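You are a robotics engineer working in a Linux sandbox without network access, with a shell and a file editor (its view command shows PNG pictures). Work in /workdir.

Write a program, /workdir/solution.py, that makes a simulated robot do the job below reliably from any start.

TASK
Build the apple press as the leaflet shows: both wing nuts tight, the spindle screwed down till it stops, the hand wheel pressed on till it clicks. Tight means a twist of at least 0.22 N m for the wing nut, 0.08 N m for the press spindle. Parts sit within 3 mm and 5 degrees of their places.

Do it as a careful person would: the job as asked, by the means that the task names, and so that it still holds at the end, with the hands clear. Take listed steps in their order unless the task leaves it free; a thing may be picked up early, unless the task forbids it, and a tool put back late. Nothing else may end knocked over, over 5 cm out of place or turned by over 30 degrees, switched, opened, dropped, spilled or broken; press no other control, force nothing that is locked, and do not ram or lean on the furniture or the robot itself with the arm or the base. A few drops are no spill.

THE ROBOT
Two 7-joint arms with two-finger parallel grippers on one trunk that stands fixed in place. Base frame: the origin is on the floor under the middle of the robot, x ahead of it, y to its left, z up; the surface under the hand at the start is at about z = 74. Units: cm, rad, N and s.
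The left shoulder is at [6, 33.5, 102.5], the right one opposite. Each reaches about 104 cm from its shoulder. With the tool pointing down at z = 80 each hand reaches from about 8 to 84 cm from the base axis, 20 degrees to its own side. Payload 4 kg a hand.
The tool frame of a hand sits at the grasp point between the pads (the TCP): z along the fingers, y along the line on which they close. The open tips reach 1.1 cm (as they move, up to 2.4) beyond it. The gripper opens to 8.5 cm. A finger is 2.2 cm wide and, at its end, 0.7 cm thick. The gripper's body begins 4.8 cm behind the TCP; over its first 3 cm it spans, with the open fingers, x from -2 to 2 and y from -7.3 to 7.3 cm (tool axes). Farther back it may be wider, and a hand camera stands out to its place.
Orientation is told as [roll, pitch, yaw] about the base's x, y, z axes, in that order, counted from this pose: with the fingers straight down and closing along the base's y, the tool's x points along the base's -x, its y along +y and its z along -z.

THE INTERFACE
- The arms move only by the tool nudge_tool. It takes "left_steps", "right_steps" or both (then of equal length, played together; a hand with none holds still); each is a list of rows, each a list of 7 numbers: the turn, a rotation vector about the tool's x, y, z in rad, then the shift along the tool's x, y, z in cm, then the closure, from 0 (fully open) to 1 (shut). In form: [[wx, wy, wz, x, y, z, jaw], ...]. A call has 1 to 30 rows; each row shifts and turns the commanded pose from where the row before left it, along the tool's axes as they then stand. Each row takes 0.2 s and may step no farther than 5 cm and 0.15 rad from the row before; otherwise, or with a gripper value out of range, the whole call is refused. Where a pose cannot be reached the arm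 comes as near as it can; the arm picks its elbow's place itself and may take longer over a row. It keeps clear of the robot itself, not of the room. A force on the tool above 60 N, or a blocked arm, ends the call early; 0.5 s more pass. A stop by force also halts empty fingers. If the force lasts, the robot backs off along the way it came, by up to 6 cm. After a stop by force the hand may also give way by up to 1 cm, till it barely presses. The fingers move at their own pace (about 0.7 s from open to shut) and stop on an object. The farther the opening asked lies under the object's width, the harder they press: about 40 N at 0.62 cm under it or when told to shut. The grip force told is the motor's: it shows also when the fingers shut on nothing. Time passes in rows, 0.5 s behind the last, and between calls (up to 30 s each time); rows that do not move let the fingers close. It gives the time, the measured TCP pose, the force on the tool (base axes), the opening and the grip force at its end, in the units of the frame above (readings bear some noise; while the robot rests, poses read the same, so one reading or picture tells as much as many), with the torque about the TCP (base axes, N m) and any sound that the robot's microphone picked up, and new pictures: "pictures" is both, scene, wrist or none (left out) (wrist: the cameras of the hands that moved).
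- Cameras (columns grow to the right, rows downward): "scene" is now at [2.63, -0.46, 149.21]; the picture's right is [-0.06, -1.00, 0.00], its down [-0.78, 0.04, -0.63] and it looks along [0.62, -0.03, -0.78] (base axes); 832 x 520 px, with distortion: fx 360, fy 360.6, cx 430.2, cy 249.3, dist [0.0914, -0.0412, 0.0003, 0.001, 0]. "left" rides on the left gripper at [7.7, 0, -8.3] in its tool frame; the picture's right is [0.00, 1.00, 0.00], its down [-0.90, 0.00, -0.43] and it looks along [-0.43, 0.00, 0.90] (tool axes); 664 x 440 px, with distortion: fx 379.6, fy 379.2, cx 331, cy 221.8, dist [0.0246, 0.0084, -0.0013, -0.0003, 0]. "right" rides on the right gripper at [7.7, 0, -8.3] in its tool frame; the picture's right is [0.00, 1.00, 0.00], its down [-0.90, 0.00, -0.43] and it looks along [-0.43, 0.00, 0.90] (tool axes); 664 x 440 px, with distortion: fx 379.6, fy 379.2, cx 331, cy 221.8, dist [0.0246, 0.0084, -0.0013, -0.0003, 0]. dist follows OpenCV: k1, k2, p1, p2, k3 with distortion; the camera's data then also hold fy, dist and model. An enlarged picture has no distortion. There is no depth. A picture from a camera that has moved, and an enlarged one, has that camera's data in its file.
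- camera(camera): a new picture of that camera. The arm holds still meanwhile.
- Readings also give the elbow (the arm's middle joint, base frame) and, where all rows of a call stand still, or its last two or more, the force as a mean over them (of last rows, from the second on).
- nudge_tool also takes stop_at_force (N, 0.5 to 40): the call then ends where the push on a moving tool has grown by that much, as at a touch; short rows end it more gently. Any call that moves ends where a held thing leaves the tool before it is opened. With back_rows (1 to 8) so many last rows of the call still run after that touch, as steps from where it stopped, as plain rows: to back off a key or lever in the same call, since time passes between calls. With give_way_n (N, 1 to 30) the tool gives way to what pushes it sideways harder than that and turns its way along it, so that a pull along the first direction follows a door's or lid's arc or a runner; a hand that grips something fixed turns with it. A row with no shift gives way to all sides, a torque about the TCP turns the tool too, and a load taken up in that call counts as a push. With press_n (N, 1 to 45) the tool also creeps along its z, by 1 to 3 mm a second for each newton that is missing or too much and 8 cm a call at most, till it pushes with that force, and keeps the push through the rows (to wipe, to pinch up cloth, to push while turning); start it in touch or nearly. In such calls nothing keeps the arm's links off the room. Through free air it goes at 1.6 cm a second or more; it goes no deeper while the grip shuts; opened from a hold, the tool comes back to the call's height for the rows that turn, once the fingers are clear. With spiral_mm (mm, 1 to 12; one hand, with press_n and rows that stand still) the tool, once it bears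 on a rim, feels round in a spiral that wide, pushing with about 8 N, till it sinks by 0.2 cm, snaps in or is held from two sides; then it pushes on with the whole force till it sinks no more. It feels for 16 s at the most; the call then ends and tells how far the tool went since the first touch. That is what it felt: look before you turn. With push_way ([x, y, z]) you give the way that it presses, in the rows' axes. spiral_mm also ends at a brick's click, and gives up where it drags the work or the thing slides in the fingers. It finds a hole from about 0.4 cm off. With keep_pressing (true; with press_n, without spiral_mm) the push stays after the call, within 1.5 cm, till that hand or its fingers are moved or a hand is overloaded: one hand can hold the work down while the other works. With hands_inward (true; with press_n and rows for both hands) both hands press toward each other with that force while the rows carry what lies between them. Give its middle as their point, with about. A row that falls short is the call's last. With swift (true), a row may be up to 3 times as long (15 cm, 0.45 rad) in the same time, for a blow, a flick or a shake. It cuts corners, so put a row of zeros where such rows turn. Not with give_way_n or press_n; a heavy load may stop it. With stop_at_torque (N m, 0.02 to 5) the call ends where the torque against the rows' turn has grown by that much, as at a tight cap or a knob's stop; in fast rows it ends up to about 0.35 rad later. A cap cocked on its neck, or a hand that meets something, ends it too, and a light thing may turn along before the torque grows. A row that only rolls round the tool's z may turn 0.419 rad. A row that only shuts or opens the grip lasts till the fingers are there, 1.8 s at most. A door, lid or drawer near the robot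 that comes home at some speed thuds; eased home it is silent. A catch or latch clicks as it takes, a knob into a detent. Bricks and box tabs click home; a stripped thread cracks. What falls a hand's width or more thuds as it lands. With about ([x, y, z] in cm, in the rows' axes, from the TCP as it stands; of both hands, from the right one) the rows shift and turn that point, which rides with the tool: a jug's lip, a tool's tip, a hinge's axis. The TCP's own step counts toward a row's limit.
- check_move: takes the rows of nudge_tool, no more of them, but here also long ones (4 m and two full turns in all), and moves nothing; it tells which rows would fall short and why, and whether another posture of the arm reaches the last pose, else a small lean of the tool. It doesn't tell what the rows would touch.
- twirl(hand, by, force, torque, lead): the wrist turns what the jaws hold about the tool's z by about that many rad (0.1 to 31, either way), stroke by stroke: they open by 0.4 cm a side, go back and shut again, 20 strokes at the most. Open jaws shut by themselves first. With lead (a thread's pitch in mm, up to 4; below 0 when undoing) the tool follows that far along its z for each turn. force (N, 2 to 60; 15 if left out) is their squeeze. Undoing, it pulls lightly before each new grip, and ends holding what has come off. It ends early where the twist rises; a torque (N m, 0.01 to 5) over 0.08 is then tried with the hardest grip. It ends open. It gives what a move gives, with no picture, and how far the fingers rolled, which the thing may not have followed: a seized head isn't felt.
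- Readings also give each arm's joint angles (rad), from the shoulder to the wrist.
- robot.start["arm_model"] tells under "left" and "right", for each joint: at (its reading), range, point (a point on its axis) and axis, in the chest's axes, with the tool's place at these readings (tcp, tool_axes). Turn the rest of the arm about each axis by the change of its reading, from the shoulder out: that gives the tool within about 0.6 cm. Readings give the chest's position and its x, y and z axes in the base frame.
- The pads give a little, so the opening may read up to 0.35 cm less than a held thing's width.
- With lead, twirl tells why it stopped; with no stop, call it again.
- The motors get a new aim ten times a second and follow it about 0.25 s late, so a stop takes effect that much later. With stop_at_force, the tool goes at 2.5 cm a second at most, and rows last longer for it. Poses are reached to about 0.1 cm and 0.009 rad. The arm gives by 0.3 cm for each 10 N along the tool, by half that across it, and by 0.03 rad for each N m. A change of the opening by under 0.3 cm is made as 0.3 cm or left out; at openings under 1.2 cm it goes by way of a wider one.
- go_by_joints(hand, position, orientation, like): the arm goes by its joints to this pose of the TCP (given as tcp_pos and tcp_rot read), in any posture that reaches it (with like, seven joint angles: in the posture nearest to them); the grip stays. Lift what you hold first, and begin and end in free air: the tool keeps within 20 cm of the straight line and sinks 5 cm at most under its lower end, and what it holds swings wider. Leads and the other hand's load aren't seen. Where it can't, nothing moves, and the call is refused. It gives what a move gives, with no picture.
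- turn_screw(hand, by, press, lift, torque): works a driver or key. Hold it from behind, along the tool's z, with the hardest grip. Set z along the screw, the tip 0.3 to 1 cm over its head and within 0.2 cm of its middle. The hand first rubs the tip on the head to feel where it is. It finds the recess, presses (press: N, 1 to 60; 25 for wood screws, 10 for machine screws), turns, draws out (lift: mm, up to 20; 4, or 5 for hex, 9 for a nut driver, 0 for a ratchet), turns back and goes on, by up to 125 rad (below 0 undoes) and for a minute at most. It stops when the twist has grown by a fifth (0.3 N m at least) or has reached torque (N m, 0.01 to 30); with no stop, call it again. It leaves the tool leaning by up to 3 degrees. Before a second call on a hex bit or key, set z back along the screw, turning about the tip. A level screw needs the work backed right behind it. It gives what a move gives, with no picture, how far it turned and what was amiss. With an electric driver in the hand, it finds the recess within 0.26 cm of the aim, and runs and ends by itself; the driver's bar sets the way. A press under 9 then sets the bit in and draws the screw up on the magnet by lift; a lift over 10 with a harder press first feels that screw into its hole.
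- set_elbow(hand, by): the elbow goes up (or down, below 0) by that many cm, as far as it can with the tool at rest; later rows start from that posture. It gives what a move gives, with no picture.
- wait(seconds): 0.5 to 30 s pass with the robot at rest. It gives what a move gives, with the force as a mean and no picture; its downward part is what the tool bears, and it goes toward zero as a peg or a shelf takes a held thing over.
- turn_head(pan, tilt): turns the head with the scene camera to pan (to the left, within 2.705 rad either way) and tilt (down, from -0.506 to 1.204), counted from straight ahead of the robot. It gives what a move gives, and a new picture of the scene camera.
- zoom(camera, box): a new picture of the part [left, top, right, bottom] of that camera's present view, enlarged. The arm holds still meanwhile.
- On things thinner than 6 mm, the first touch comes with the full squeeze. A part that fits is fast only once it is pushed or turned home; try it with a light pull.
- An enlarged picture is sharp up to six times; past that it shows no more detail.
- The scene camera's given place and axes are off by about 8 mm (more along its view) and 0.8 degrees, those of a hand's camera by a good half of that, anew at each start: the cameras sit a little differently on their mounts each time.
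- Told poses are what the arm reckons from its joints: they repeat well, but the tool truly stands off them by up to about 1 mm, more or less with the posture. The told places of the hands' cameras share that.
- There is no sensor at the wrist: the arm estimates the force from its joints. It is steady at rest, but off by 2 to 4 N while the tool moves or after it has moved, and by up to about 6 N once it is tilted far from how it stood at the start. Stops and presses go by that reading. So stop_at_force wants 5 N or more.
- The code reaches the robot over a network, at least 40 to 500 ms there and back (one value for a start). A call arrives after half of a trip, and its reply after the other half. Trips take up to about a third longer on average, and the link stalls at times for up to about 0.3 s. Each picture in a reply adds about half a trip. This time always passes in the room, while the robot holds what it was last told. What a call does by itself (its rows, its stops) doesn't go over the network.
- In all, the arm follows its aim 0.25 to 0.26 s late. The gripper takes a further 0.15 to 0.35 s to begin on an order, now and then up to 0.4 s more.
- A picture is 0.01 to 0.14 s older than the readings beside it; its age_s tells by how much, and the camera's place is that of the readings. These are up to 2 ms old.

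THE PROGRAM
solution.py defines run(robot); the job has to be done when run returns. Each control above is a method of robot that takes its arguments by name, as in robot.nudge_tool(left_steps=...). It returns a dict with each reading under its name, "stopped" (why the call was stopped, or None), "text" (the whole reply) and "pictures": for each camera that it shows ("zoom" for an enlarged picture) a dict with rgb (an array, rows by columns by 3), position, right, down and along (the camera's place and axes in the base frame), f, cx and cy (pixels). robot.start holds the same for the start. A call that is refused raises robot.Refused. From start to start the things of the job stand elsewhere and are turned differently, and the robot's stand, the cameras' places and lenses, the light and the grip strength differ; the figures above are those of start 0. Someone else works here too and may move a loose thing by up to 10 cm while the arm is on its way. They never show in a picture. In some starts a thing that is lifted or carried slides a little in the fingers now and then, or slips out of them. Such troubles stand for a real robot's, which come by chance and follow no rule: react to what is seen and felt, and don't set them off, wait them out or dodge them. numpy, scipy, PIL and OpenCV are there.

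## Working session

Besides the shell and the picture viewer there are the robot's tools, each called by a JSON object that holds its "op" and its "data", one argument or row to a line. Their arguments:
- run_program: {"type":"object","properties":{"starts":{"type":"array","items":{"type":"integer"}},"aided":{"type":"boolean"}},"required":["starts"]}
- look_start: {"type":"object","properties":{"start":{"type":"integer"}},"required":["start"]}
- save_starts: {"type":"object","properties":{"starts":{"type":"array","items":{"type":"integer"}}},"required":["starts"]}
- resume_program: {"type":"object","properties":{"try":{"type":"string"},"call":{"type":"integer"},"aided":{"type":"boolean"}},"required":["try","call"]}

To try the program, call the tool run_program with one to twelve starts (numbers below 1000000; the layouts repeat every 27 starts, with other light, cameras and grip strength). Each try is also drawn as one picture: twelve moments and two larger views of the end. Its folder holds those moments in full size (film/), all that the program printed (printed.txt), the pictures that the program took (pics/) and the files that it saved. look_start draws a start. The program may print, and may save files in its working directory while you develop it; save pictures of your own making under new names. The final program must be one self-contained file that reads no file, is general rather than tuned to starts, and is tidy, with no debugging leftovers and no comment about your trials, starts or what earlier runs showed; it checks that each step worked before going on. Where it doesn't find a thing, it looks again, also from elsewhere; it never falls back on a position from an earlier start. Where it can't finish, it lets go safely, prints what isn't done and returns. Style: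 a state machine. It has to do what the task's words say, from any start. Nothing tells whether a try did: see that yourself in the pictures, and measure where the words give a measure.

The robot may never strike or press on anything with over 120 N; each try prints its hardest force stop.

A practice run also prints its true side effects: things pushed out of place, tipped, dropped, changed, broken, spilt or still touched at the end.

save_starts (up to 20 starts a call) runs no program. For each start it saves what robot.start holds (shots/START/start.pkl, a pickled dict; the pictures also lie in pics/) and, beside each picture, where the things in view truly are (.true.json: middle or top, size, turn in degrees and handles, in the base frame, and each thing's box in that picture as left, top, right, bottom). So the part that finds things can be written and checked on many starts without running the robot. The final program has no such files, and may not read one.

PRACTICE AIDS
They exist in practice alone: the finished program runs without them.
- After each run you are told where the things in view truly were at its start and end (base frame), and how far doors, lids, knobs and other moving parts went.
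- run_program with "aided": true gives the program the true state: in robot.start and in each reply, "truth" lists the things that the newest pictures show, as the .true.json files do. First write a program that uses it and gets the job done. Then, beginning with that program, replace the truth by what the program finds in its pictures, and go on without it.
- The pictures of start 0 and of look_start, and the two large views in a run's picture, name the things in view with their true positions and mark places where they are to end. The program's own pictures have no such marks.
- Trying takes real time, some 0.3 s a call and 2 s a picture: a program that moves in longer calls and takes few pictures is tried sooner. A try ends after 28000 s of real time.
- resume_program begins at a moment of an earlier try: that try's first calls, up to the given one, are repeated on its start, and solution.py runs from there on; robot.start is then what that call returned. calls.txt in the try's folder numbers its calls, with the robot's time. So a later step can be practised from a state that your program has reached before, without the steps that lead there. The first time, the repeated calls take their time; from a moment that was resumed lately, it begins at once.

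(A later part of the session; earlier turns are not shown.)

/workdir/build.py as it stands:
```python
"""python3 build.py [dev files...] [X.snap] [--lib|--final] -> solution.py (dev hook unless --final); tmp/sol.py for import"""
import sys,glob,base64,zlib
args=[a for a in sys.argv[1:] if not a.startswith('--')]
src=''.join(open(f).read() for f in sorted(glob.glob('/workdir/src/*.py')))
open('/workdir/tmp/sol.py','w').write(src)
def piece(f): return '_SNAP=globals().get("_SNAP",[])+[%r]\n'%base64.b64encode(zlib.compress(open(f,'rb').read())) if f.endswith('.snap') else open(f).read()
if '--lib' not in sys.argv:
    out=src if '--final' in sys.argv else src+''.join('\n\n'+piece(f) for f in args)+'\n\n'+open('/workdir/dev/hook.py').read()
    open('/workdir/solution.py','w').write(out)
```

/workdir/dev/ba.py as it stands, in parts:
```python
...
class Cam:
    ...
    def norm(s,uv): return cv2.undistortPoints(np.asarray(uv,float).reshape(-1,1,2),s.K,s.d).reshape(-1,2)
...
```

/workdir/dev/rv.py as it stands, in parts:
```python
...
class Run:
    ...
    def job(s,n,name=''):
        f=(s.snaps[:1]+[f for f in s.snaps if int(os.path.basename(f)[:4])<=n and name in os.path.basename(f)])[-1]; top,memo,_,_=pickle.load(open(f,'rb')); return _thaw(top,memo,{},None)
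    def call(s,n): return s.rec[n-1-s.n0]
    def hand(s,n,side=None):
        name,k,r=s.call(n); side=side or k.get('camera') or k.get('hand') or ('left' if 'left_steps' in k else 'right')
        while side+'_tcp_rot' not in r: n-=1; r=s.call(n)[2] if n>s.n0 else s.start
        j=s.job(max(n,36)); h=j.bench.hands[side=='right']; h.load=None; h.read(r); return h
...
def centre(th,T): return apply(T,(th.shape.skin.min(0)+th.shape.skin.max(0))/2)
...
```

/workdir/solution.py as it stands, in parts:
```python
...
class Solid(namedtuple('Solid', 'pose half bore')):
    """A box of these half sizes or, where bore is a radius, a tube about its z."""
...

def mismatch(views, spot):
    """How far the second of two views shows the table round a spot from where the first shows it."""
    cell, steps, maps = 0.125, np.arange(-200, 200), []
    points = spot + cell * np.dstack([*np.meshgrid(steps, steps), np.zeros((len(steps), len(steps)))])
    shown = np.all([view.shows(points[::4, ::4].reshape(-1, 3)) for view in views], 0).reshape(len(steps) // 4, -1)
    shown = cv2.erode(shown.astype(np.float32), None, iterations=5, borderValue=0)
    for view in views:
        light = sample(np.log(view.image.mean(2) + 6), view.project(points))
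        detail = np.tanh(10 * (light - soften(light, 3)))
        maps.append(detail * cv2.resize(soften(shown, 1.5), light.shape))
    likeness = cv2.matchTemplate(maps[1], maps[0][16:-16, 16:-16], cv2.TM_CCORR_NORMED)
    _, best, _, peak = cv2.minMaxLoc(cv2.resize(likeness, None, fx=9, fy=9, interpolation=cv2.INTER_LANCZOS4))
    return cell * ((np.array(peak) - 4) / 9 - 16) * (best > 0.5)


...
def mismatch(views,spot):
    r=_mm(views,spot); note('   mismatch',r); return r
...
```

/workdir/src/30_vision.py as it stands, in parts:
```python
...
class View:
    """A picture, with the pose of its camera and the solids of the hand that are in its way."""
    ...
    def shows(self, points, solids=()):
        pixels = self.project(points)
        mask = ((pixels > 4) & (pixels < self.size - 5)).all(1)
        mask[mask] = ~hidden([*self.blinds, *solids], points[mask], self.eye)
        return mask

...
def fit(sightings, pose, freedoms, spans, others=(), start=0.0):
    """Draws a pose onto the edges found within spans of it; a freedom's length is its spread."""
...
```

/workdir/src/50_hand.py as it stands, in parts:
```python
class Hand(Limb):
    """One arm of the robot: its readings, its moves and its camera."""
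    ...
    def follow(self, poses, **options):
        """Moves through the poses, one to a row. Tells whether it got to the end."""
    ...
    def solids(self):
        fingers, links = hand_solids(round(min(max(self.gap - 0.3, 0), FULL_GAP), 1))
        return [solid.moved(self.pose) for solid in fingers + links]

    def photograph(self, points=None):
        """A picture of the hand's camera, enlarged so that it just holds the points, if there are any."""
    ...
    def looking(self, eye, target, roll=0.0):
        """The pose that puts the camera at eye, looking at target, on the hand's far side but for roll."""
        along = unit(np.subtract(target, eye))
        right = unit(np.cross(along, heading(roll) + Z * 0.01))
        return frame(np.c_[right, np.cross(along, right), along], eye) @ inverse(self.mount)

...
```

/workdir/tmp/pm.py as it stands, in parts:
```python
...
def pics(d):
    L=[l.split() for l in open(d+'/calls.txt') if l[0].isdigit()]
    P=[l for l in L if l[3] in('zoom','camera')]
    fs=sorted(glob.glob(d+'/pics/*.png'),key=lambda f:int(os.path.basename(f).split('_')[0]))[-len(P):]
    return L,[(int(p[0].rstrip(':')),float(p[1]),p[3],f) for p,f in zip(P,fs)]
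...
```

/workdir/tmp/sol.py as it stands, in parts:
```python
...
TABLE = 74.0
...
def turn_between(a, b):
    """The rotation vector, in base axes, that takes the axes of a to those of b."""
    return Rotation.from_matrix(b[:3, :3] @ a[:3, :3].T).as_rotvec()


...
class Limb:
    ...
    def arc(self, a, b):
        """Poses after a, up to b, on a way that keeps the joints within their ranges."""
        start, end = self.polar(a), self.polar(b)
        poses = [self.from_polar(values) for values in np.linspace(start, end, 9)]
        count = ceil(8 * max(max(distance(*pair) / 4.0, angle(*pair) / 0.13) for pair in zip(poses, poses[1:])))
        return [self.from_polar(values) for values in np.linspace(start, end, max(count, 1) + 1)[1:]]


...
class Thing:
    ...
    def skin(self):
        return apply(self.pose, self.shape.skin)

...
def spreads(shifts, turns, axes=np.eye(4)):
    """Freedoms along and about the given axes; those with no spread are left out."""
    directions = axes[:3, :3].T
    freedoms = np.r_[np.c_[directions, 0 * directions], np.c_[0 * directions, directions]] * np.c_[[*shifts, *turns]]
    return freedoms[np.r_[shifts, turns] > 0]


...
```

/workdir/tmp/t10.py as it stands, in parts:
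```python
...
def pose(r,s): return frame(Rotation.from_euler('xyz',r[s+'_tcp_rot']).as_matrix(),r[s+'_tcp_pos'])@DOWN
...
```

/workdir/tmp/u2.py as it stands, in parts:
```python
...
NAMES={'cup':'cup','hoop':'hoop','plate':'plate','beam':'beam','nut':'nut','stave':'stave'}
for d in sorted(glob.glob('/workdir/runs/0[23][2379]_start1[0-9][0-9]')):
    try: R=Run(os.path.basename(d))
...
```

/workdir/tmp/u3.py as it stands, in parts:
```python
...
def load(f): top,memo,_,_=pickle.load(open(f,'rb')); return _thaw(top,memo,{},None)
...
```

{"op": "run_program", "data": {
  "starts": [142,122,124,118,126],
  "aided": true
}}

```text
start 142: the program ran to its end; ended at 73 s after 44 calls; force stops 0; side effects: none; picture: runs/038_start142/film.png
truly, at the start (base frame, cm): steel juice cup middle [49.6, -32.2, 75.8], turned -2.0 degrees; juice pan middle [92.1, -25.0, 75.3], turned 168.0 degrees; basket stave middle [58.2, 49.7, 79.1], turned -92.0 degrees; basket stave middle [58.0, 45.7, 79.1], turned -92.0 degrees; basket stave middle [57.9, 41.7, 79.1], turned -92.0 degrees; basket stave middle [57.8, 37.7, 79.1], turned -92.0 degrees; basket stave middle [57.7, 33.7, 79.1], turned -92.0 degrees; basket stave middle [63.2, 49.6, 79.1], turned -92.0 degrees; basket stave middle [63.0, 45.6, 79.1], turned -92.0 degrees; basket stave middle [62.9, 41.6, 79.1], turned -92.0 degrees; basket stave middle [62.8, 37.6, 79.1], turned -92.0 degrees; basket stave middle [62.7, 33.6, 79.1], turned -92.0 degrees; basket hoop middle [78.9, 47.8, 74.9], turned -43.0 degrees; pressing plate middle [55.7, 61.5, 78.3], turned -36.0 degrees; cross beam middle [51.3, -10.7, 75.0], turned -68.0 degrees; wing nut middle [71.4, -1.6, 74.7], turned 100.0 degrees
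truly, at the end (base frame, cm): steel juice cup middle [49.6, -32.2, 75.8], turned -2.0 degrees; juice pan middle [92.1, -25.0, 75.3], turned 168.0 degrees; basket stave middle [58.2, 49.7, 79.1], turned -92.0 degrees; basket stave middle [58.0, 45.7, 79.1], turned -92.0 degrees; basket stave middle [57.9, 41.7, 79.1], turned -92.0 degrees; basket stave middle [57.8, 37.7, 79.1], turned -92.0 degrees; basket stave middle [57.7, 33.7, 79.1], turned -92.0 degrees; basket stave middle [63.2, 49.6, 79.1], turned -92.0 degrees; basket stave middle [63.0, 45.6, 79.1], turned -92.0 degrees; basket stave middle [62.9, 41.6, 79.1], turned -92.0 degrees; basket stave middle [62.8, 37.6, 79.1], turned -92.0 degrees; basket stave middle [62.7, 33.6, 79.1], turned -92.0 degrees; basket hoop middle [78.9, 47.8, 74.9], turned -43.0 degrees; pressing plate middle [55.7, 61.5, 78.3], turned -36.0 degrees; cross beam middle [51.3, -10.7, 75.0], turned -68.0 degrees; wing nut middle [71.4, -1.6, 74.7], turned 100.0 degrees

start 122: the program ran to its end; ended at 74 s after 44 calls; force stops 0; side effects: none; picture: runs/038_start122/film.png
truly, at the start (base frame, cm): steel juice cup middle [78.0, -32.3, 75.8], turned 85.0 degrees; juice pan middle [66.5, -16.0, 75.3], turned -90.0 degrees; basket stave middle [48.7, 46.7, 79.1], turned -80.0 degrees; basket stave middle [49.4, 42.7, 79.1], turned -80.0 degrees; basket stave middle [50.1, 38.8, 79.1], turned -80.0 degrees; basket stave middle [50.8, 34.8, 79.1], turned -80.0 degrees; basket stave middle [51.5, 30.9, 79.1], turned -80.0 degrees; basket stave middle [53.6, 47.5, 79.1], turned -80.0 degrees; basket stave middle [54.3, 43.6, 79.1], turned -80.0 degrees; basket stave middle [55.0, 39.7, 79.1],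 turned -80.0 degrees; basket stave middle [55.7, 35.7, 79.1], turned -80.0 degrees; basket stave middle [56.4, 31.8, 79.1], turned -80.0 degrees; basket hoop middle [73.2, 33.2, 74.9], turned 42.0 degrees; pressing plate middle [67.6, 54.0, 78.3], turned 17.0 degrees; cross beam middle [51.0, -17.4, 75.0], turned -91.0 degrees; wing nut middle [83.4, -12.4, 74.7], turned 49.0 degrees
truly, at the end (base frame, cm): steel juice cup middle [78.0, -32.3, 75.8], turned 85.0 degrees; juice pan middle [66.5, -16.0, 75.3], turned -90.0 degrees; basket stave middle [48.7, 46.7, 79.1], turned -80.0 degrees; basket stave middle [49.4, 42.7, 79.1], turned -80.0 degrees; basket stave middle [50.1, 38.8, 79.1], turned -80.0 degrees; basket stave middle [50.8, 34.8, 79.1], turned -80.0 degrees; basket stave middle [51.5, 30.9, 79.1], turned -80.0 degrees; basket stave middle [53.6, 47.5, 79.1], turned -80.0 degrees; basket stave middle [54.3, 43.6, 79.1], turned -80.0 degrees; basket stave middle [55.0, 39.7, 79.1], turned -80.0 degrees; basket stave middle [55.7, 35.7, 79.1], turned -80.0 degrees; basket stave middle [56.4, 31.8, 79.1], turned -80.0 degrees; basket hoop middle [73.2, 33.2, 74.9], turned 42.0 degrees; pressing plate middle [67.6, 54.0, 78.3], turned 17.0 degrees; cross beam middle [51.0, -17.4, 75.0], turned -91.0 degrees; wing nut middle [45.9, 7.1, 74.7], turned 86.0 degrees

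start 124: the program ran to its end; ended at 73 s after 44 calls; force stops 0; side effects: none; picture: runs/038_start124/film.png
truly, at the start (base frame, cm): steel juice cup middle [53.2, -37.0, 75.8], turned -48.0 degrees; juice pan middle [70.6, -9.6, 75.3], turned -84.0 degrees; basket stave middle [54.1, 54.1, 79.1], turned -85.0 degrees; basket stave middle [54.4, 50.1, 79.1], turned -85.0 degrees; basket stave middle [54.7, 46.1, 79.1], turned -85.0 degrees; basket stave middle [55.0, 42.1, 79.1], turned -85.0 degrees; basket stave middle [55.3, 38.1, 79.1], turned -85.0 degrees; basket stave middle [59.1, 54.5, 79.1], turned -85.0 degrees; basket stave middle [59.4, 50.5, 79.1], turned -85.0 degrees; basket stave middle [59.7, 46.5, 79.1], turned -85.0 degrees; basket stave middle [60.0, 42.5, 79.1], turned -85.0 degrees; basket stave middle [60.3, 38.5, 79.1], turned -85.0 degrees; basket hoop middle [78.0, 36.9, 74.9], turned 9.0 degrees; pressing plate middle [83.3, 60.3, 78.3], turned 118.0 degrees; cross beam middle [48.6, -12.3, 75.0], turned -83.0 degrees; wing nut middle [80.6, 10.3, 74.7], turned 56.0 degrees
truly, at the end (base frame, cm): steel juice cup middle [53.2, -37.0, 75.8], turned -48.0 degrees; juice pan middle [70.6, -9.6, 75.3], turned -84.0 degrees; basket stave middle [54.1, 54.1, 79.1], turned -85.0 degrees; basket stave middle [54.4, 50.1, 79.1], turned -85.0 degrees; basket stave middle [54.7, 46.1, 79.1], turned -85.0 degrees; basket stave middle [55.0, 42.1, 79.1], turned -85.0 degrees; basket stave middle [55.3, 38.1, 79.1], turned -85.0 degrees; basket stave middle [59.1, 54.5, 79.1], turned -85.0 degrees; basket stave middle [59.4, 50.5, 79.1], turned -85.0 degrees; basket stave middle [59.7, 46.5, 79.1], turned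 -85.0 degrees; basket stave middle [60.0, 42.5, 79.1], turned -85.0 degrees; basket stave middle [60.3, 38.5, 79.1], turned -85.0 degrees; basket hoop middle [78.0, 36.9, 74.9], turned 9.0 degrees; pressing plate middle [83.3, 60.3, 78.3], turned 118.0 degrees; cross beam middle [48.6, -12.3, 75.0], turned -83.0 degrees; wing nut middle [80.6, 10.3, 74.7], turned 56.0 degrees

start 118: the program ran to its end; ended at 71 s after 44 calls; force stops 0; side effects: none; picture: runs/038_start118/film.png
truly, at the start (base frame, cm): steel juice cup middle [70.2, -33.4, 75.8], turned 42.0 degrees; juice pan middle [71.2, -8.5, 75.3], turned -88.0 degrees; basket stave middle [57.5, 49.8, 79.1], turned -89.0 degrees; basket stave middle [57.6, 45.8, 79.1], turned -89.0 degrees; basket stave middle [57.7, 41.8, 79.1], turned -89.0 degrees; basket stave middle [57.7, 37.8, 79.1], turned -89.0 degrees; basket stave middle [57.8, 33.8, 79.1], turned -89.0 degrees; basket stave middle [62.5, 49.9, 79.1], turned -89.0 degrees; basket stave middle [62.6, 45.9, 79.1], turned -89.0 degrees; basket stave middle [62.7, 41.9, 79.1], turned -89.0 degrees; basket stave middle [62.7, 37.9, 79.1], turned -89.0 degrees; basket stave middle [62.8, 33.9, 79.1], turned -89.0 degrees; basket hoop middle [76.7, 43.0, 74.9], turned -92.0 degrees; pressing plate middle [77.5, 59.0, 78.3], turned -39.0 degrees; cross beam middle [48.2, -21.4, 75.0], turned -95.0 degrees; wing nut middle [81.5, 5.6, 74.7], turned 26.0 degrees
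truly, at the end (base frame, cm): steel juice cup middle [70.2, -33.4, 75.8], turned 42.0 degrees; juice pan middle [71.2, -8.5, 75.3], turned -88.0 degrees; basket stave middle [57.5, 49.8, 79.1], turned -89.0 degrees; basket stave middle [57.6, 45.8, 79.1], turned -89.0 degrees; basket stave middle [57.7, 41.8, 79.1], turned -89.0 degrees; basket stave middle [57.7, 37.8, 79.1], turned -89.0 degrees; basket stave middle [57.8, 33.8, 79.1], turned -89.0 degrees; basket stave middle [62.5, 49.9, 79.1], turned -89.0 degrees; basket stave middle [62.6, 45.9, 79.1], turned -89.0 degrees; basket stave middle [62.7, 41.9, 79.1], turned -89.0 degrees; basket stave middle [62.7, 37.9, 79.1], turned -89.0 degrees; basket stave middle [62.8, 33.9, 79.1], turned -89.0 degrees; basket hoop middle [76.7, 43.0, 74.9], turned -92.0 degrees; pressing plate middle [77.5, 59.0, 78.3], turned -39.0 degrees; cross beam middle [48.2, -21.4, 75.0], turned -95.0 degrees; wing nut middle [51.6, -0.8, 74.7], turned -153.0 degrees

start 126: the program ran to its end; ended at 86 s after 44 calls; force stops 0; side effects: none; picture: runs/038_start126/film.png
truly, at the start (base frame, cm): steel juice cup middle [58.3, -43.5, 75.8], turned 174.0 degrees; juice pan middle [69.6, -18.7, 75.3], turned -86.0 degrees; basket stave middle [50.4, 42.1, 79.1], turned -80.0 degrees; basket stave middle [51.2, 38.1, 79.1], turned -80.0 degrees; basket stave middle [51.9, 34.2, 79.1], turned -80.0 degrees; basket stave middle [52.6, 30.3, 79.1], turned -80.0 degrees; basket stave middle [53.3, 26.3, 79.1], turned -80.0 degrees; basket stave middle [55.4, 43.0, 79.1], turned -80.0 degrees; basket stave middle [56.1, 39.0, 79.1], turned -80.0 degrees; basket stave middle [56.8, 35.1, 79.1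], turned -80.0 degrees; basket stave middle [57.5, 31.2, 79.1], turned -80.0 degrees; basket stave middle [58.2, 27.2, 79.1], turned -80.0 degrees; basket hoop middle [73.4, 28.6, 74.9], turned -82.0 degrees; pressing plate middle [83.7, 50.0, 78.3], turned 19.0 degrees; cross beam middle [48.0, -22.9, 75.0], turned -85.0 degrees; wing nut middle [83.2, -19.4, 74.7], turned -91.0 degrees
truly, at the end (base frame, cm): steel juice cup middle [58.3, -43.5, 75.8], turned 174.0 degrees; juice pan middle [69.6, -18.7, 75.3], turned -86.0 degrees; basket stave middle [50.4, 42.1, 79.1], turned -80.0 degrees; basket stave middle [51.2, 38.1, 79.1], turned -80.0 degrees; basket stave middle [51.9, 34.2, 79.1], turned -80.0 degrees; basket stave middle [52.6, 30.3, 79.1], turned -80.0 degrees; basket stave middle [53.3, 26.3, 79.1], turned -80.0 degrees; basket stave middle [55.4, 43.0, 79.1], turned -80.0 degrees; basket stave middle [56.1, 39.0, 79.1], turned -80.0 degrees; basket stave middle [56.8, 35.1, 79.1], turned -80.0 degrees; basket stave middle [57.5, 31.2, 79.1], turned -80.0 degrees; basket stave middle [58.2, 27.2, 79.1], turned -80.0 degrees; basket hoop middle [73.4, 28.6, 74.9], turned -82.0 degrees; pressing plate middle [83.7, 50.0, 78.3], turned 19.0 degrees; cross beam middle [48.0, -22.9, 75.0], turned -85.0 degrees; wing nut middle [55.9, -34.2, 74.7], turned -167.0 degrees
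```

```bash
cd /workdir && cp tmp/final_033.py solution.py; for d in runs/038*; do echo $d $(grep -h "mismatch\|level" $d/log.txt | sed 's/^\[[0-9 ]*\] *//; s/mismatch//; s/  */ /g'); done; sed "s#0\[23\]\[2379\]_start#038_start#" tmp/u2.py > tmp/u2b.py; python3 tmp/u2b.py
```

```text
runs/038_start118 [-0.083 0.097] [ 0. -0.014] [0. 0.] level left [ 0.102 -0.083 -0.002] [-0.042 0.069] [0. 0.] [0. 0.] level right [-0.074 0.055 0. ]
runs/038_start122 [0. 0.056] [0. 0.] [0. 0.] level left [ 0.062 0.007 -0. ] [-0.139 -0.042] [0. 0.] [0. 0.] level right [ 0.063 0.152 -0.001]
runs/038_start124 [0.667 0.069] [-0.014 0. ] [0. 0.] level left [-0.001 0.734 -0. ] [-0.042 0.097] [0. 0.] [0. 0.] level right [-0.104 0.058 -0. ]
runs/038_start126 [-0.181 -0.056] [0. 0.] [0. 0.] level left [-0.042 -0.209 0. ] [0.083 0.125] [-0.014 -0.014] [0. 0.] level right [-0.134 -0.065 0.002]
runs/038_start142 [-0.375 0.014] [0.028 0. ] [0. 0.] level left [ 0.054 -0.381 -0.003] [-0.194 -0.069] [0.014 0.014] [0. 0.] level right [0.082 0.194 0.002]
038_start118 l [ 0.02 -0.6 ] ±[0.08 0.01] n2 r [0.35 0.07] ±[0.07 0.16] n3 stops 0 centre 0
038_start122 l [-0.1   0.07] ±[0.03 0.15] n2 r [ 0.2  -0.04] ±[0.08 0.05] n3 stops 0 centre 0
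038_start124 l [ 0.16 -0.23] ±[0.29 0.09] n3 r [0.31 0.09] ±[0. 0.] n1 stops 0 centre 0
038_start126 l [-0.14 -0.07] ±[0. 0.] n1 r [-0.41 -0.12] ±[0.05 0.07] n4 stops 0 centre 0
038_start142 l [-0.81 -0.36] ±[0.1  0.37] n3 r [-0.03 -0.33] ±[0.08 0.07] n3 stops 0 centre 0
```

```bash
cd /workdir && cat > tmp/u4.py <<'E'
import sys; sys.path[:0]=['/workdir/dev','/workdir/tmp']
from rv import *
cv2.setNumThreads(1)
for d in sorted(glob.glob('/workdir/runs/038*')):
    R=Run(os.path.basename(d)); T=[t for c in R.rec for t in c[2].get('truth',[])]
    j=R.job(44,'choose'); n0=next(int(os.path.basename(f)[:4]) for f in R.snaps if 'survey' in f)
    for h in j.bench.hands:
      for tag,corr in (('before',h.before),('after ',h.correction)):
        A,b=[],[]
        for k in sorted(R.pics):
            if k<=n0 or R.call(k)[1]['camera']!=h.side: continue
            p=dict(list(R.call(k)[2]['pictures'].values())[0]); p['rgb']=np.array(Image.open(R.pics[k]).convert('RGB')); hh=R.hand(k)
            v=View(p,corr,hh.solids())
            for th in j.bench.things:
                if th.name not in ('cup','hoop','plate','beam','stave'): continue
                c=centre(th,th.pose); q=min(T,key=lambda q:np.linalg.norm(q['centre']-c))
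                if np.linalg.norm(q['centre']-c)>1.2 or not v.shows(th.skin()).mean()>0.9: continue
                m=fit([(v,th.shape)],th.pose,spreads((0.4,0.4,0),(0,0,0.02)),(0.5,0.3,0.2,0.1),j.bench.solids(th))
                if m.support>0.6:
                    c=centre(th,m.pose); e=(c-q['centre'])[:2]
                    b.append((th.name[0],(c-v.eye)[:2].round(0).tolist(),e.round(2).tolist(),th.name=='stave',(v.pose[:3,:3].T@np.r_[e,0])[:2]/(v.eye[2]-c[2]-12)*57.3))
        print(d[-3:],h.side,tag,np.degrees(turn_between(np.eye(4),corr)).round(2),corr[:3,3].round(2),'other',np.median([x[4] for x in b if not x[3]],0).round(2),'staves',np.median([x[4] for x in b if x[3]] or [[0,0]],0).round(2),len(b))
        if d[-3:]=='142' and tag!='before': print('    ',[x[:3] for x in b if not x[3]])
E
python3 tmp/u4.py
```

```text
118 left before [1.08 0.39 0.07] [-0.13  0.22  0.2 ] other [ 0.12 -0.49] staves [-0.11 -0.4 ] 20
118 left after  [1.18 0.31 0.07] [-0.11  0.24  0.19] other [ 0.02 -0.6 ] staves [-0.24 -0.5 ] 19
118 right before [ 0.25  0.15 -0.4 ] [-0.19  0.02 -0.43] other [ 0.29 -0.01] staves [0. 0.] 3
118 right after  [ 0.17  0.2  -0.4 ] [-0.2   0.01 -0.43] other [0.35 0.07] staves [0. 0.] 3
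122 left before [-0.41 -0.02  0.35] [-0.1   0.35  0.02] other [-0.11  0.15] staves [-0.12  0.18] 10
122 left after  [-0.35 -0.01  0.35] [-0.1   0.36  0.02] other [-0.1   0.07] staves [-0.11  0.13] 10
122 right before [-0.19  0.19 -0.28] [ 0.25 -0.28 -0.4 ] other [-0.01  0.03] staves [0. 0.] 3
122 right after  [-0.13  0.34 -0.28] [ 0.22 -0.27 -0.4 ] other [ 0.2  -0.04] staves [0. 0.] 3
124 left before [-0.03 -0.02  0.4 ] [-0.14  0.56  0.09] other [-0.67 -0.26] staves [-0.52 -0.18] 10
124 left after  [-0.03  0.71  0.4 ] [-0.28  0.56  0.1 ] other [ 0.16 -0.23] staves [ 0.21 -0.16] 10
124 right before [-0.09 -0.01 -0.58] [-0.16  0.05 -0.34] other [ 0.25 -0.01] staves [0. 0.] 1
124 right after  [-0.19  0.05 -0.58] [-0.17  0.03 -0.33] other [0.31 0.09] staves [0. 0.] 1
126 left before [-0.05  0.04  0.15] [-0.18  0.22 -0.2 ] other [ 0.08 -0.11] staves [ 0.17 -0.1 ] 16
126 left after  [-0.09 -0.17  0.15] [-0.14  0.21 -0.2 ] other [-0.14 -0.07] staves [-0.09 -0.06] 15
126 right before [-0.14  0.68 -0.23] [-0.36 -0.07 -0.37] other [-0.34 -0.27] staves [0. 0.] 4
126 right after  [-0.28  0.62 -0.22] [-0.35 -0.09 -0.36] other [-0.41 -0.12] staves [0. 0.] 4
142 left before [ 0.4   0.25 -0.06] [-0.07 -0.06  0.36] other [-0.36 -0.3 ] staves [-0.41 -0.09] 19
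142 left after  [ 0.45 -0.13 -0.07] [-0.01 -0.05  0.35] other [-0.81 -0.36] staves [-0.78 -0.12] 19
     [('p', [4.0, 14.0], [-0.07, 0.21]), ('h', [1.0, 0.0], [0.18, 0.48]), ('b', [-0.0, -23.0], [0.37, 0.41])]
142 right before [ 0.64  0.2  -0.15] [-0.79 -0.07  0.19] other [-0.25 -0.25] staves [0. 0.] 3
142 right after  [ 0.72  0.39 -0.15] [-0.82 -0.06  0.19] other [-0.03 -0.33] staves [0. 0.] 3
     [('c', [-2.0, 16.0], [0.16, -0.07]), ('b', [-1.0, 2.0], [0.11, 0.02]), ('c', [-2.0, -19.0], [0.19, 0.02])]
```

```bash
cd /workdir && cat > tmp/x_level2.py <<'E'
def _STOP(job,name): return name=='survey'
def _level(s):
    out=[]
    for spot,H in (((58.,s.sign*36),46),((66.,s.sign*20),46),((58.,s.sign*36),36)):
        spot=np.r_[spot,TABLE]
        for roll in (0.9,0.0,-0.9,0.0,0.9) if not out else (0.9,0.0,-0.9):
            s.follow(s.arc(s.aim,s.looking(spot+H*Z,spot,s.sign*roll)))
            for w in (0,1) if len(out)<10 else (1,):
                if w: s.robot.wait(seconds=1.0)
                out.append((spot,H,roll,w,s.photograph(),s.solids(),s.pose))
    _pk.dump((s.correction,[(a,b,c,d,p,[tuple(x) for x in sol],T) for a,b,c,d,p,sol,T in out],_STATE['truth']),open(s.side+'.pkl','wb'))
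Hand.level=_level
E
python3 build.py tmp/x_level2.py
```

```text
(no output)
```

{"op": "run_program", "data": {
  "starts": [142],
  "aided": true
}}

```text
start 142: the program ran to its end; ended at 126 s after 94 calls; force stops 0; side effects: none; picture: runs/039_start142/film.png
truly, at the start (base frame, cm): steel juice cup middle [49.6, -32.2, 75.8], turned -2.0 degrees; juice pan middle [92.1, -25.0, 75.3], turned 168.0 degrees; basket stave middle [58.2, 49.7, 79.1], turned -92.0 degrees; basket stave middle [58.0, 45.7, 79.1], turned -92.0 degrees; basket stave middle [57.9, 41.7, 79.1], turned -92.0 degrees; basket stave middle [57.8, 37.7, 79.1], turned -92.0 degrees; basket stave middle [57.7, 33.7, 79.1], turned -92.0 degrees; basket stave middle [63.2, 49.6, 79.1], turned -92.0 degrees; basket stave middle [63.0, 45.6, 79.1], turned -92.0 degrees; basket stave middle [62.9, 41.6, 79.1], turned -92.0 degrees; basket stave middle [62.8, 37.6, 79.1], turned -92.0 degrees; basket stave middle [62.7, 33.6, 79.1], turned -92.0 degrees; basket hoop middle [78.9, 47.8, 74.9], turned -43.0 degrees; pressing plate middle [55.7, 61.5, 78.3], turned -36.0 degrees; cross beam middle [51.3, -10.7, 75.0], turned -68.0 degrees; wing nut middle [71.4, -1.6, 74.7], turned 100.0 degrees
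truly, at the end (base frame, cm): steel juice cup middle [49.6, -32.2, 75.8], turned -2.0 degrees; juice pan middle [92.1, -25.0, 75.3], turned 168.0 degrees; basket stave middle [58.2, 49.7, 79.1], turned -92.0 degrees; basket stave middle [58.0, 45.7, 79.1], turned -92.0 degrees; basket stave middle [57.9, 41.7, 79.1], turned -92.0 degrees; basket stave middle [57.8, 37.7, 79.1], turned -92.0 degrees; basket stave middle [57.7, 33.7, 79.1], turned -92.0 degrees; basket stave middle [63.2, 49.6, 79.1], turned -92.0 degrees; basket stave middle [63.0, 45.6, 79.1], turned -92.0 degrees; basket stave middle [62.9, 41.6, 79.1], turned -92.0 degrees; basket stave middle [62.8, 37.6, 79.1], turned -92.0 degrees; basket stave middle [62.7, 33.6, 79.1], turned -92.0 degrees; basket hoop middle [78.9, 47.8, 74.9], turned -43.0 degrees; pressing plate middle [55.7, 61.5, 78.3], turned -36.0 degrees; cross beam middle [51.3, -10.7, 75.0], turned -68.0 degrees; wing nut middle [71.4, -1.6, 74.7], turned 100.0 degrees
```

```bash
cd /workdir && cp tmp/final_033.py solution.py; cat > tmp/u5.py <<'E'
import sys; sys.path[:0]=['/workdir/dev','/workdir/tmp']
from rv import *
R=Run('039_start142'); j=Run('038_start142').job(44,'choose')
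T=[t for c in R.rec for t in c[2].get('truth',[])]
for side in ('left','right'):
    corr,out,_=pickle.load(open(R.d+f'/{side}.pkl','rb')); print(side,corr[:3,3],np.degrees(turn_between(np.eye(4),corr)))
    V=[View(p,corr,[Solid(*x) for x in so]) for a,b,c,d,p,so,Tt in out]
    for v,(spot,H,roll,w,p,so,Tt) in zip(V,out):
        ref=next(u for u,o in zip(V,out) if (o[0]==spot).all() and o[1]==H and o[2]==0 and o[3]==1)
        es=[]
        for th in j.bench.things:
            if th.name not in ('cup','hoop','plate','beam','stave'): continue
            c=centre(th,th.pose); q=min(T,key=lambda q:np.linalg.norm(q['centre']-c))
            if np.linalg.norm(q['centre']-c)>1.2 or not v.shows(th.skin()).mean()>0.9: continue
            m=fit([(v,th.shape)],th.pose,spreads((0.4,0.4,0),(0,0,0.02)),(0.5,0.3,0.2,0.1),j.bench.solids(th))
            if m.support>0.6: es.append((centre(th,m.pose)-q['centre'])[:2])
        print(spot[:2],H,'roll %.1f wait %d'%(roll,w),'age',p.get('age_s'),'vs roll0',mismatch([ref,v],spot).round(2),'vs truth',np.median(es,0).round(2) if es else None,len(es))
E
python3 tmp/u5.py
```

```text
left [-0.073 -0.063  0.358] [ 0.396  0.252 -0.064]
[58. 36.] 46 roll 0.9 wait 0 age 0.089 vs roll0 [0.04 0.12] vs truth [0.19 0.22] 6
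[58. 36.] 46 roll 0.9 wait 1 age 0.108 vs roll0 [0.04 0.12] vs truth [0.2  0.22] 6
[58. 36.] 46 roll 0.0 wait 0 age 0.099 vs roll0 [0. 0.] vs truth [0.12 0.14] 10
[58. 36.] 46 roll 0.0 wait 1 age 0.108 vs roll0 [0. 0.] vs truth [0.13 0.13] 11
[58. 36.] 46 roll -0.9 wait 0 age 0.104 vs roll0 [-0.18 -0.06] vs truth [-0.02  0.08] 10
[58. 36.] 46 roll -0.9 wait 1 age 0.113 vs roll0 [-0.22 -0.04] vs truth [-0.04  0.14] 9
[58. 36.] 46 roll 0.0 wait 0 age 0.11 vs roll0 [-0.06  0.  ] vs truth [0.09 0.09] 8
[58. 36.] 46 roll 0.0 wait 1 age 0.108 vs roll0 [-0.04  0.  ] vs truth [0.09 0.08] 8
[58. 36.] 46 roll 0.9 wait 0 age 0.105 vs roll0 [ 0.15 -0.01] vs truth [0.29 0.1 ] 6
[58. 36.] 46 roll 0.9 wait 1 age 0.114 vs roll0 [0.07 0.12] vs truth [0.21 0.2 ] 8
[66. 20.] 46 roll 0.9 wait 1 age 0.089 vs roll0 [0.11 0.24] vs truth [0.27 0.05] 4
[66. 20.] 46 roll 0.0 wait 1 age 0.104 vs roll0 [0. 0.] vs truth [ 0.17 -0.15] 4
[66. 20.] 46 roll -0.9 wait 1 age 0.114 vs roll0 [-0.15 -0.06] vs truth [0.17 0.02] 2
[58. 36.] 36 roll 0.9 wait 1 age 0.108 vs roll0 [0.11 0.11] vs truth [0.15 0.1 ] 6
[58. 36.] 36 roll 0.0 wait 1 age 0.089 vs roll0 [0. 0.] vs truth [0.05 0.06] 7
[58. 36.] 36 roll -0.9 wait 1 age 0.085 vs roll0 [-0.12 -0.06] vs truth [-0.03  0.05] 5
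right [-0.757 -0.111  0.169] [ 0.584  0.155 -0.083]
[ 58. -36.] 46 roll 0.9 wait 0 age 0.107 vs roll0 [ 0.08 -0.01] vs truth [0.21 0.03] 1
[ 58. -36.] 46 roll 0.9 wait 1 age 0.093 vs roll0 [ 0.07 -0.01] vs truth [0.2  0.03] 1
[ 58. -36.] 46 roll 0.0 wait 0 age 0.112 vs roll0 [-0.06  0.04] vs truth [-0.01  0.09] 2
[ 58. -36.] 46 roll 0.0 wait 1 age 0.111 vs roll0 [0. 0.] vs truth [0.11 0.05] 2
[ 58. -36.] 46 roll -0.9 wait 0 age 0.092 vs roll0 [-0.07 -0.01] vs truth [0.03 0.04] 2
[ 58. -36.] 46 roll -0.9 wait 1 age 0.101 vs roll0 [-0.07 -0.03] vs truth [0.03 0.04] 2
[ 58. -36.] 46 roll 0.0 wait 0 age 0.091 vs roll0 [0.   0.01] vs truth [0.09 0.07] 2
[ 58. -36.] 46 roll 0.0 wait 1 age 0.106 vs roll0 [0.   0.03] vs truth [0.1  0.08] 2
[ 58. -36.] 46 roll 0.9 wait 0 age 0.093 vs roll0 [0.08 0.08] vs truth [0.21 0.07] 1
[ 58. -36.] 46 roll 0.9 wait 1 age 0.085 vs roll0 [0.08 0.  ] vs truth [0.21 0.05] 1
[ 66. -20.] 46 roll 0.9 wait 1 age 0.089 vs roll0 [ 0.08 -0.04] vs truth [0.18 0.09] 1
[ 66. -20.] 46 roll 0.0 wait 1 age 0.095 vs roll0 [0. 0.] vs truth [0.13 0.13] 1
[ 66. -20.] 46 roll -0.9 wait 1 age 0.1 vs roll0 [-0.04 -0.03] vs truth [0.05 0.09] 2
[ 58. -36.] 36 roll 0.9 wait 1 age 0.107 vs roll0 [ 0.04 -0.01] vs truth [0.17 0.05] 1
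[ 58. -36.] 36 roll 0.0 wait 1 age 0.089 vs roll0 [0. 0.] vs truth [0.11 0.06] 1
[ 58. -36.] 36 roll -0.9 wait 1 age 0.084 vs roll0 [-0.07 -0.07] vs truth [ 0.05 -0.  ] 1
```

```bash
cd /workdir && cp tmp/src_033/*.py src/ && for d in runs/031* runs/032* runs/037*; do echo "# $d"; grep -h "review hoop\|>> centre" -A0 $d/log.txt >/dev/null; python3 - $d <<'E'
import sys,re
L=[re.sub(r'(\d\.\d\d)\d',r'\1',re.sub(' +',' ',l.strip())).replace('[ ','[') for l in open(sys.argv[1]+'/log.txt')]
out='';c=0
for l in L:
    t=l.split('] ',1)[-1]
    if t.startswith('>> review'): c=0; out+='\n  '+l.split()[0][1:]+' '
    if t.startswith('>> centre'): c=1; out+=' -> '
    if t.startswith('== PLAN'): c=2
    if t.startswith('match') and (c==1 or c==0 and t.split()[1] in('base','beam') and out): w=t.split(); out+=f"{w[1]} {w[3]} n{w[5]} {t[t.index('['):t.index(']')+1]}{t.split()[-3] if c==0 else ''} "
    if t.startswith('review'): out+=t.split(' cpu')[0][6:]
    if 'FORCE' in t and c==1: out+=' STOP'
print(out[1:])
E
done 2>&1 | cut -c1-230
```

```text
# runs/031_start115
  352 base 0.70 n336 [-0.14 0.08 -0.06]0.]  hoop [0.13 -0.01] plate [0.27 -0.06 ] -> plate 0.79 n146 [0.09 -0.15 0.12] plate 0.85 n135 [0.15 -0.02 -0.05] 
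  367 base 0.66 n335 [-0.15 0.10 -0.04]-0.1]  hoop [0.12 -0.03] plate [0.06 -0.16] -> plate 0.90 n148 [-0.11 -0.07 -0.01] plate 0.82 n141 [-0.18 -0.09 -0.12] 
  382 base 0.75 n335 [-0.13 0.1 -0.04]0.]  hoop [0.14 -0.03] plate [0.02 -0.01]
# runs/032_start122
  313 base 0.68 n337 [-0.25 0.00 0.06]-0.3]  hoop [0.25 0.00] plate [0.31 -0.03 ] -> hoop 0.97 n79 [-0.02 -0.05 -0.02] hoop 0.93 n54 [-0.01 0.01 -0.11] 
  328 base 0.66 n338 [-0.24 0.01 0.08]-0.3]  hoop [0.10 0.03] plate [0.29 -0.05] -> plate 0.90 n149 [0.09 -0.08 0.08] plate 0.87 n145 [0.10 -0.01 -0.15] 
  343 base 0.72 n335 [-0.22 -0.03 0.06]-0.3]  hoop [0.11 0.04] plate [0.13 0.02]
  1008 beam 0.63 n538 [0.35 0.14 -0.08]0.1]  hoop [0.00 0.01] plate [0.13 0.02]
# runs/032_start123
  366 base 0.74 n337 [0.04 -0.14 -0.13]-0.]  hoop [0.08 -0.00] plate [0.08 -0.03]
  1088 beam 0.69 n552 [0.08 -0.03 -0.05]-0.3]  hoop [0.10 0.14] plate [0.08 -0.03]
# runs/032_start124
  365 base 0.75 n334 [-0.27 0.15 -0.12]0.4]  hoop [0.23 -0.08] plate [0.34 -0.14] -> hoop 0.97 n76 [-0.01 -0.01 0.02] hoop 0.98 n47 [-0.00 0.07 -0.04] 
  380 base 0.72 n334 [-0.22 0.11 -0.11]0.3]  hoop [0.20 0.11] plate [0.34 -0.14] -> hoop 1.00 n61 [-0.02 0.16 -0.07] hoop 0.96 n58 [-0.03 0.17 -0.09] 
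  395 base 0.72 n334 [-0.25 0.14 -0.13]0.4]  hoop [0.28 0.21] plate [0.35 -0.13] -> hoop 1.00 n58 [0.03 0.27 -0.07] hoop 0.98 n60 [0.02 0.32 -0.08] 
  411 base 0.72 n335 [-0.27 0.12 -0.09]0.3]  hoop [0.10 -0.01] plate [0.33 -0.14] -> plate 0.88 n149 [-0.01 -0.18 0.18] plate 0.77 n145 [-0.05 -0.13 0.03] 
  427 base 0.71 n334 [-0.24 0.13 -0.11]0.4]  hoop [0.11 0.00] plate [0.06 0.08]
  1060 beam 0.77 n542 [0.52 0.08 -0.01]-0.2]  hoop [0.08 0.05] plate [0.06 0.08]
# runs/032_start125
  336 base 0.75 n338 [-0.04 0.10 -0.06]-0.]  hoop [0.13 -0.08] plate [0.22 -0.04] -> plate 0.91 n149 [0.30 0.07 0.20] plate 0.75 n145 [0.31 0.10 0.13] 
  352 base 0.72 n336 [-0.02 0.08 -0.08]-0.1]  hoop [0.13 -0.07] plate [0.13 -0.06]
  983 beam 0.77 n540 [0.01 -0.03 -0.01]-0.2]  hoop [0.08 -0.07] plate [0.13 -0.06]
# runs/032_start126
  367 base 0.74 n339 [0.22 -0.05 -0.03]-0.2]  hoop [-0.13 0.01] plate [-0.05 -0.03]
  978 beam 0.75 n541 [0.15 -0.49 -0.01]-0.3]  hoop [-0.11 -0.04] plate [-0.05 -0.03]
# runs/032_start127
  322 base 0.56 n340 [0.21 0.28 0.04]-0.]  hoop [-0.11 -0.22] plate [-0.08 -0.30] -> hoop 0.92 n71 [0.00 0.06 -0.04] hoop 0.93 n49 [0.03 0.06 -0.06] 
  337 base 0.75 n339 [0.22 0.21 -0.19]-0.1]  hoop [-0.08 0. ] plate [-0.05 -0.26] -> plate 0.80 n149 [0.14 -0.06 0.15] plate 0.74 n146 [0.15 -0.08 -0.12] 
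  351 base 0.68 n338 [0.24 0.24 -0.15]-0.2]  hoop [-0.08 -0. ] plate [-0.05 -0.06]
  988 beam 0.75 n527 [0.00 0.01 0.04]0.2]  hoop [-0.11 0.04] plate [-0.05 -0.06]
# runs/032_start128

# runs/032_start129
  330 base 0.75 n335 [-0.11 -0.10 -0.09]0.]  hoop [0.11 0.08 ] plate [0.19 -0.00] -> plate 0.88 n149 [0.09 -0.01 0.14] plate 0.85 n147 [0.10 -0.02 -0.03] 
  345 base 0.76 n336 [-0.10 -0.12 -0.12 ]-0.1]  hoop [0.11 0.09] plate [-0.00 0.00]
  941 beam 0.78 n540 [0.03 0.14 -0.05]-0.1]  hoop [0.00 0.16] plate [-0.00 0.00]
# runs/037_start142
  378 base 0.59 n334 [-0.03 0.00 -0.29]0.8]  hoop [0.15 -0.01] plate [0.25 0.00] -> plate 0.87 n149 [-0.05 -0.06 -0.00] plate 0.75 n144 [-0.07 0.03 -0.16] 
  393 base 0.54 n337 [-0.02 0.16 -0.30]0.4]  hoop [0.15 -0.18] plate [-0.08 -0.08] -> hoop 1.00 n53 [-0.04 -0.19 -0.13] hoop 0.95 n49 [0.03 0.01 -0.21] 
  408 base 0.52 n336 [-0.02 0.14 -0.29]0.4]  hoop [0.13 -0.00] plate [-0.10 -0.14 ] -> plate 0.92 n148 [-0.33 -0.14 -0.19] plate 0.86 n139 [-0.40 0.06 -0.30] 
  423 base 0.52 n335 [-0.21 -0.06 -0.27]0.1]  hoop [0.31 0.21] plate [0.22 0.15] -> hoop 1.00 n59 [-0.09 0.04 -0.17] hoop 0.99 n42 [-0.16 0.18 -0.23] 
  438 base 0.50 n338 [0.02 0.17 -0.19]0.5]  hoop [-0.23 -0.28] plate [-0.17 -0.23] -> hoop 1.00 n54 [-0.41 0.02 -0.12] hoop 0.97 n51 [-0.41 0.00 -0.14] 
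  453 base 0.47 n337 [-0.01 0.05 -0.08]0.4]  hoop [0.03 -0.16] plate [-0.18 -0.25] -> hoop 0.94 n80 [0.05 0.23 -0.10] hoop 0.93 n52 [0.07 0.20 -0.24] 
  471 base 0.52 n334 [-0.01 0.13 -0.20]0.4]  hoop [0.37 0.06] plate [0.03 -0.04] -> hoop 0.99 n68 [0.10 0.37 -0.16] hoop 1.00 n54 [0.08 0.42 -0.22] 
  486 base 0.61 n336 [-0.01 -0.02 -0.36]0.8]  hoop [0.06 0.45] plate [-0.00 0.08]
  557 base 0.02 n336 [-0.23 0.11 -0.02]-0.] base 0.07 n1664 [0.02 -0.17 0. ]0.] base 0.08 n1647 [-0.08 -0.44 0. ]0.] base 0.11 n1657 [-0.16 -0.28 -0.03]1.7] base 0.20 n999 [-0.81 -0.34 0.01 ]0.9] beam 0.37 n49 [-0.09 -0.61 -0.01]-
# runs/037_start148
  310 base 0.72 n335 [-0.06 -0.01 -0.10]-0.1]  hoop [0.20 -0.06] plate [0.21 -0.15] -> hoop 0.95 n75 [-0.06 0.05 -0.02 ] hoop 0.98 n53 [-0.08 0.11 -0.05] 
  325 base 0.66 n337 [-0.06 -0.02 -0.04]0.]  hoop [-0.11 0.18] plate [0.18 -0.15] -> hoop 0.96 n71 [-0.21 0.20 -0.02] hoop 0.95 n60 [-0.29 0.17 -0.06] 
  340 base 0.72 n336 [-0.07 -0.03 -0.09]-0.1]  hoop [0.16 0.02] plate [0.20 -0.15] -> plate 0.87 n149 [0.17 -0.21 0.04] plate 0.82 n145 [0.09 -0.22 -0.17] 
  355 base 0.75 n335 [-0.07 -0.04 -0.11]-0.]  hoop [0.16 0.03] plate [0.05 -0.06]
  1065 beam 0.62 n531 [0.32 -0.17 -0.05]-0.1]  hoop [0.01 0.03] plate [0.05 -0.06]
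```

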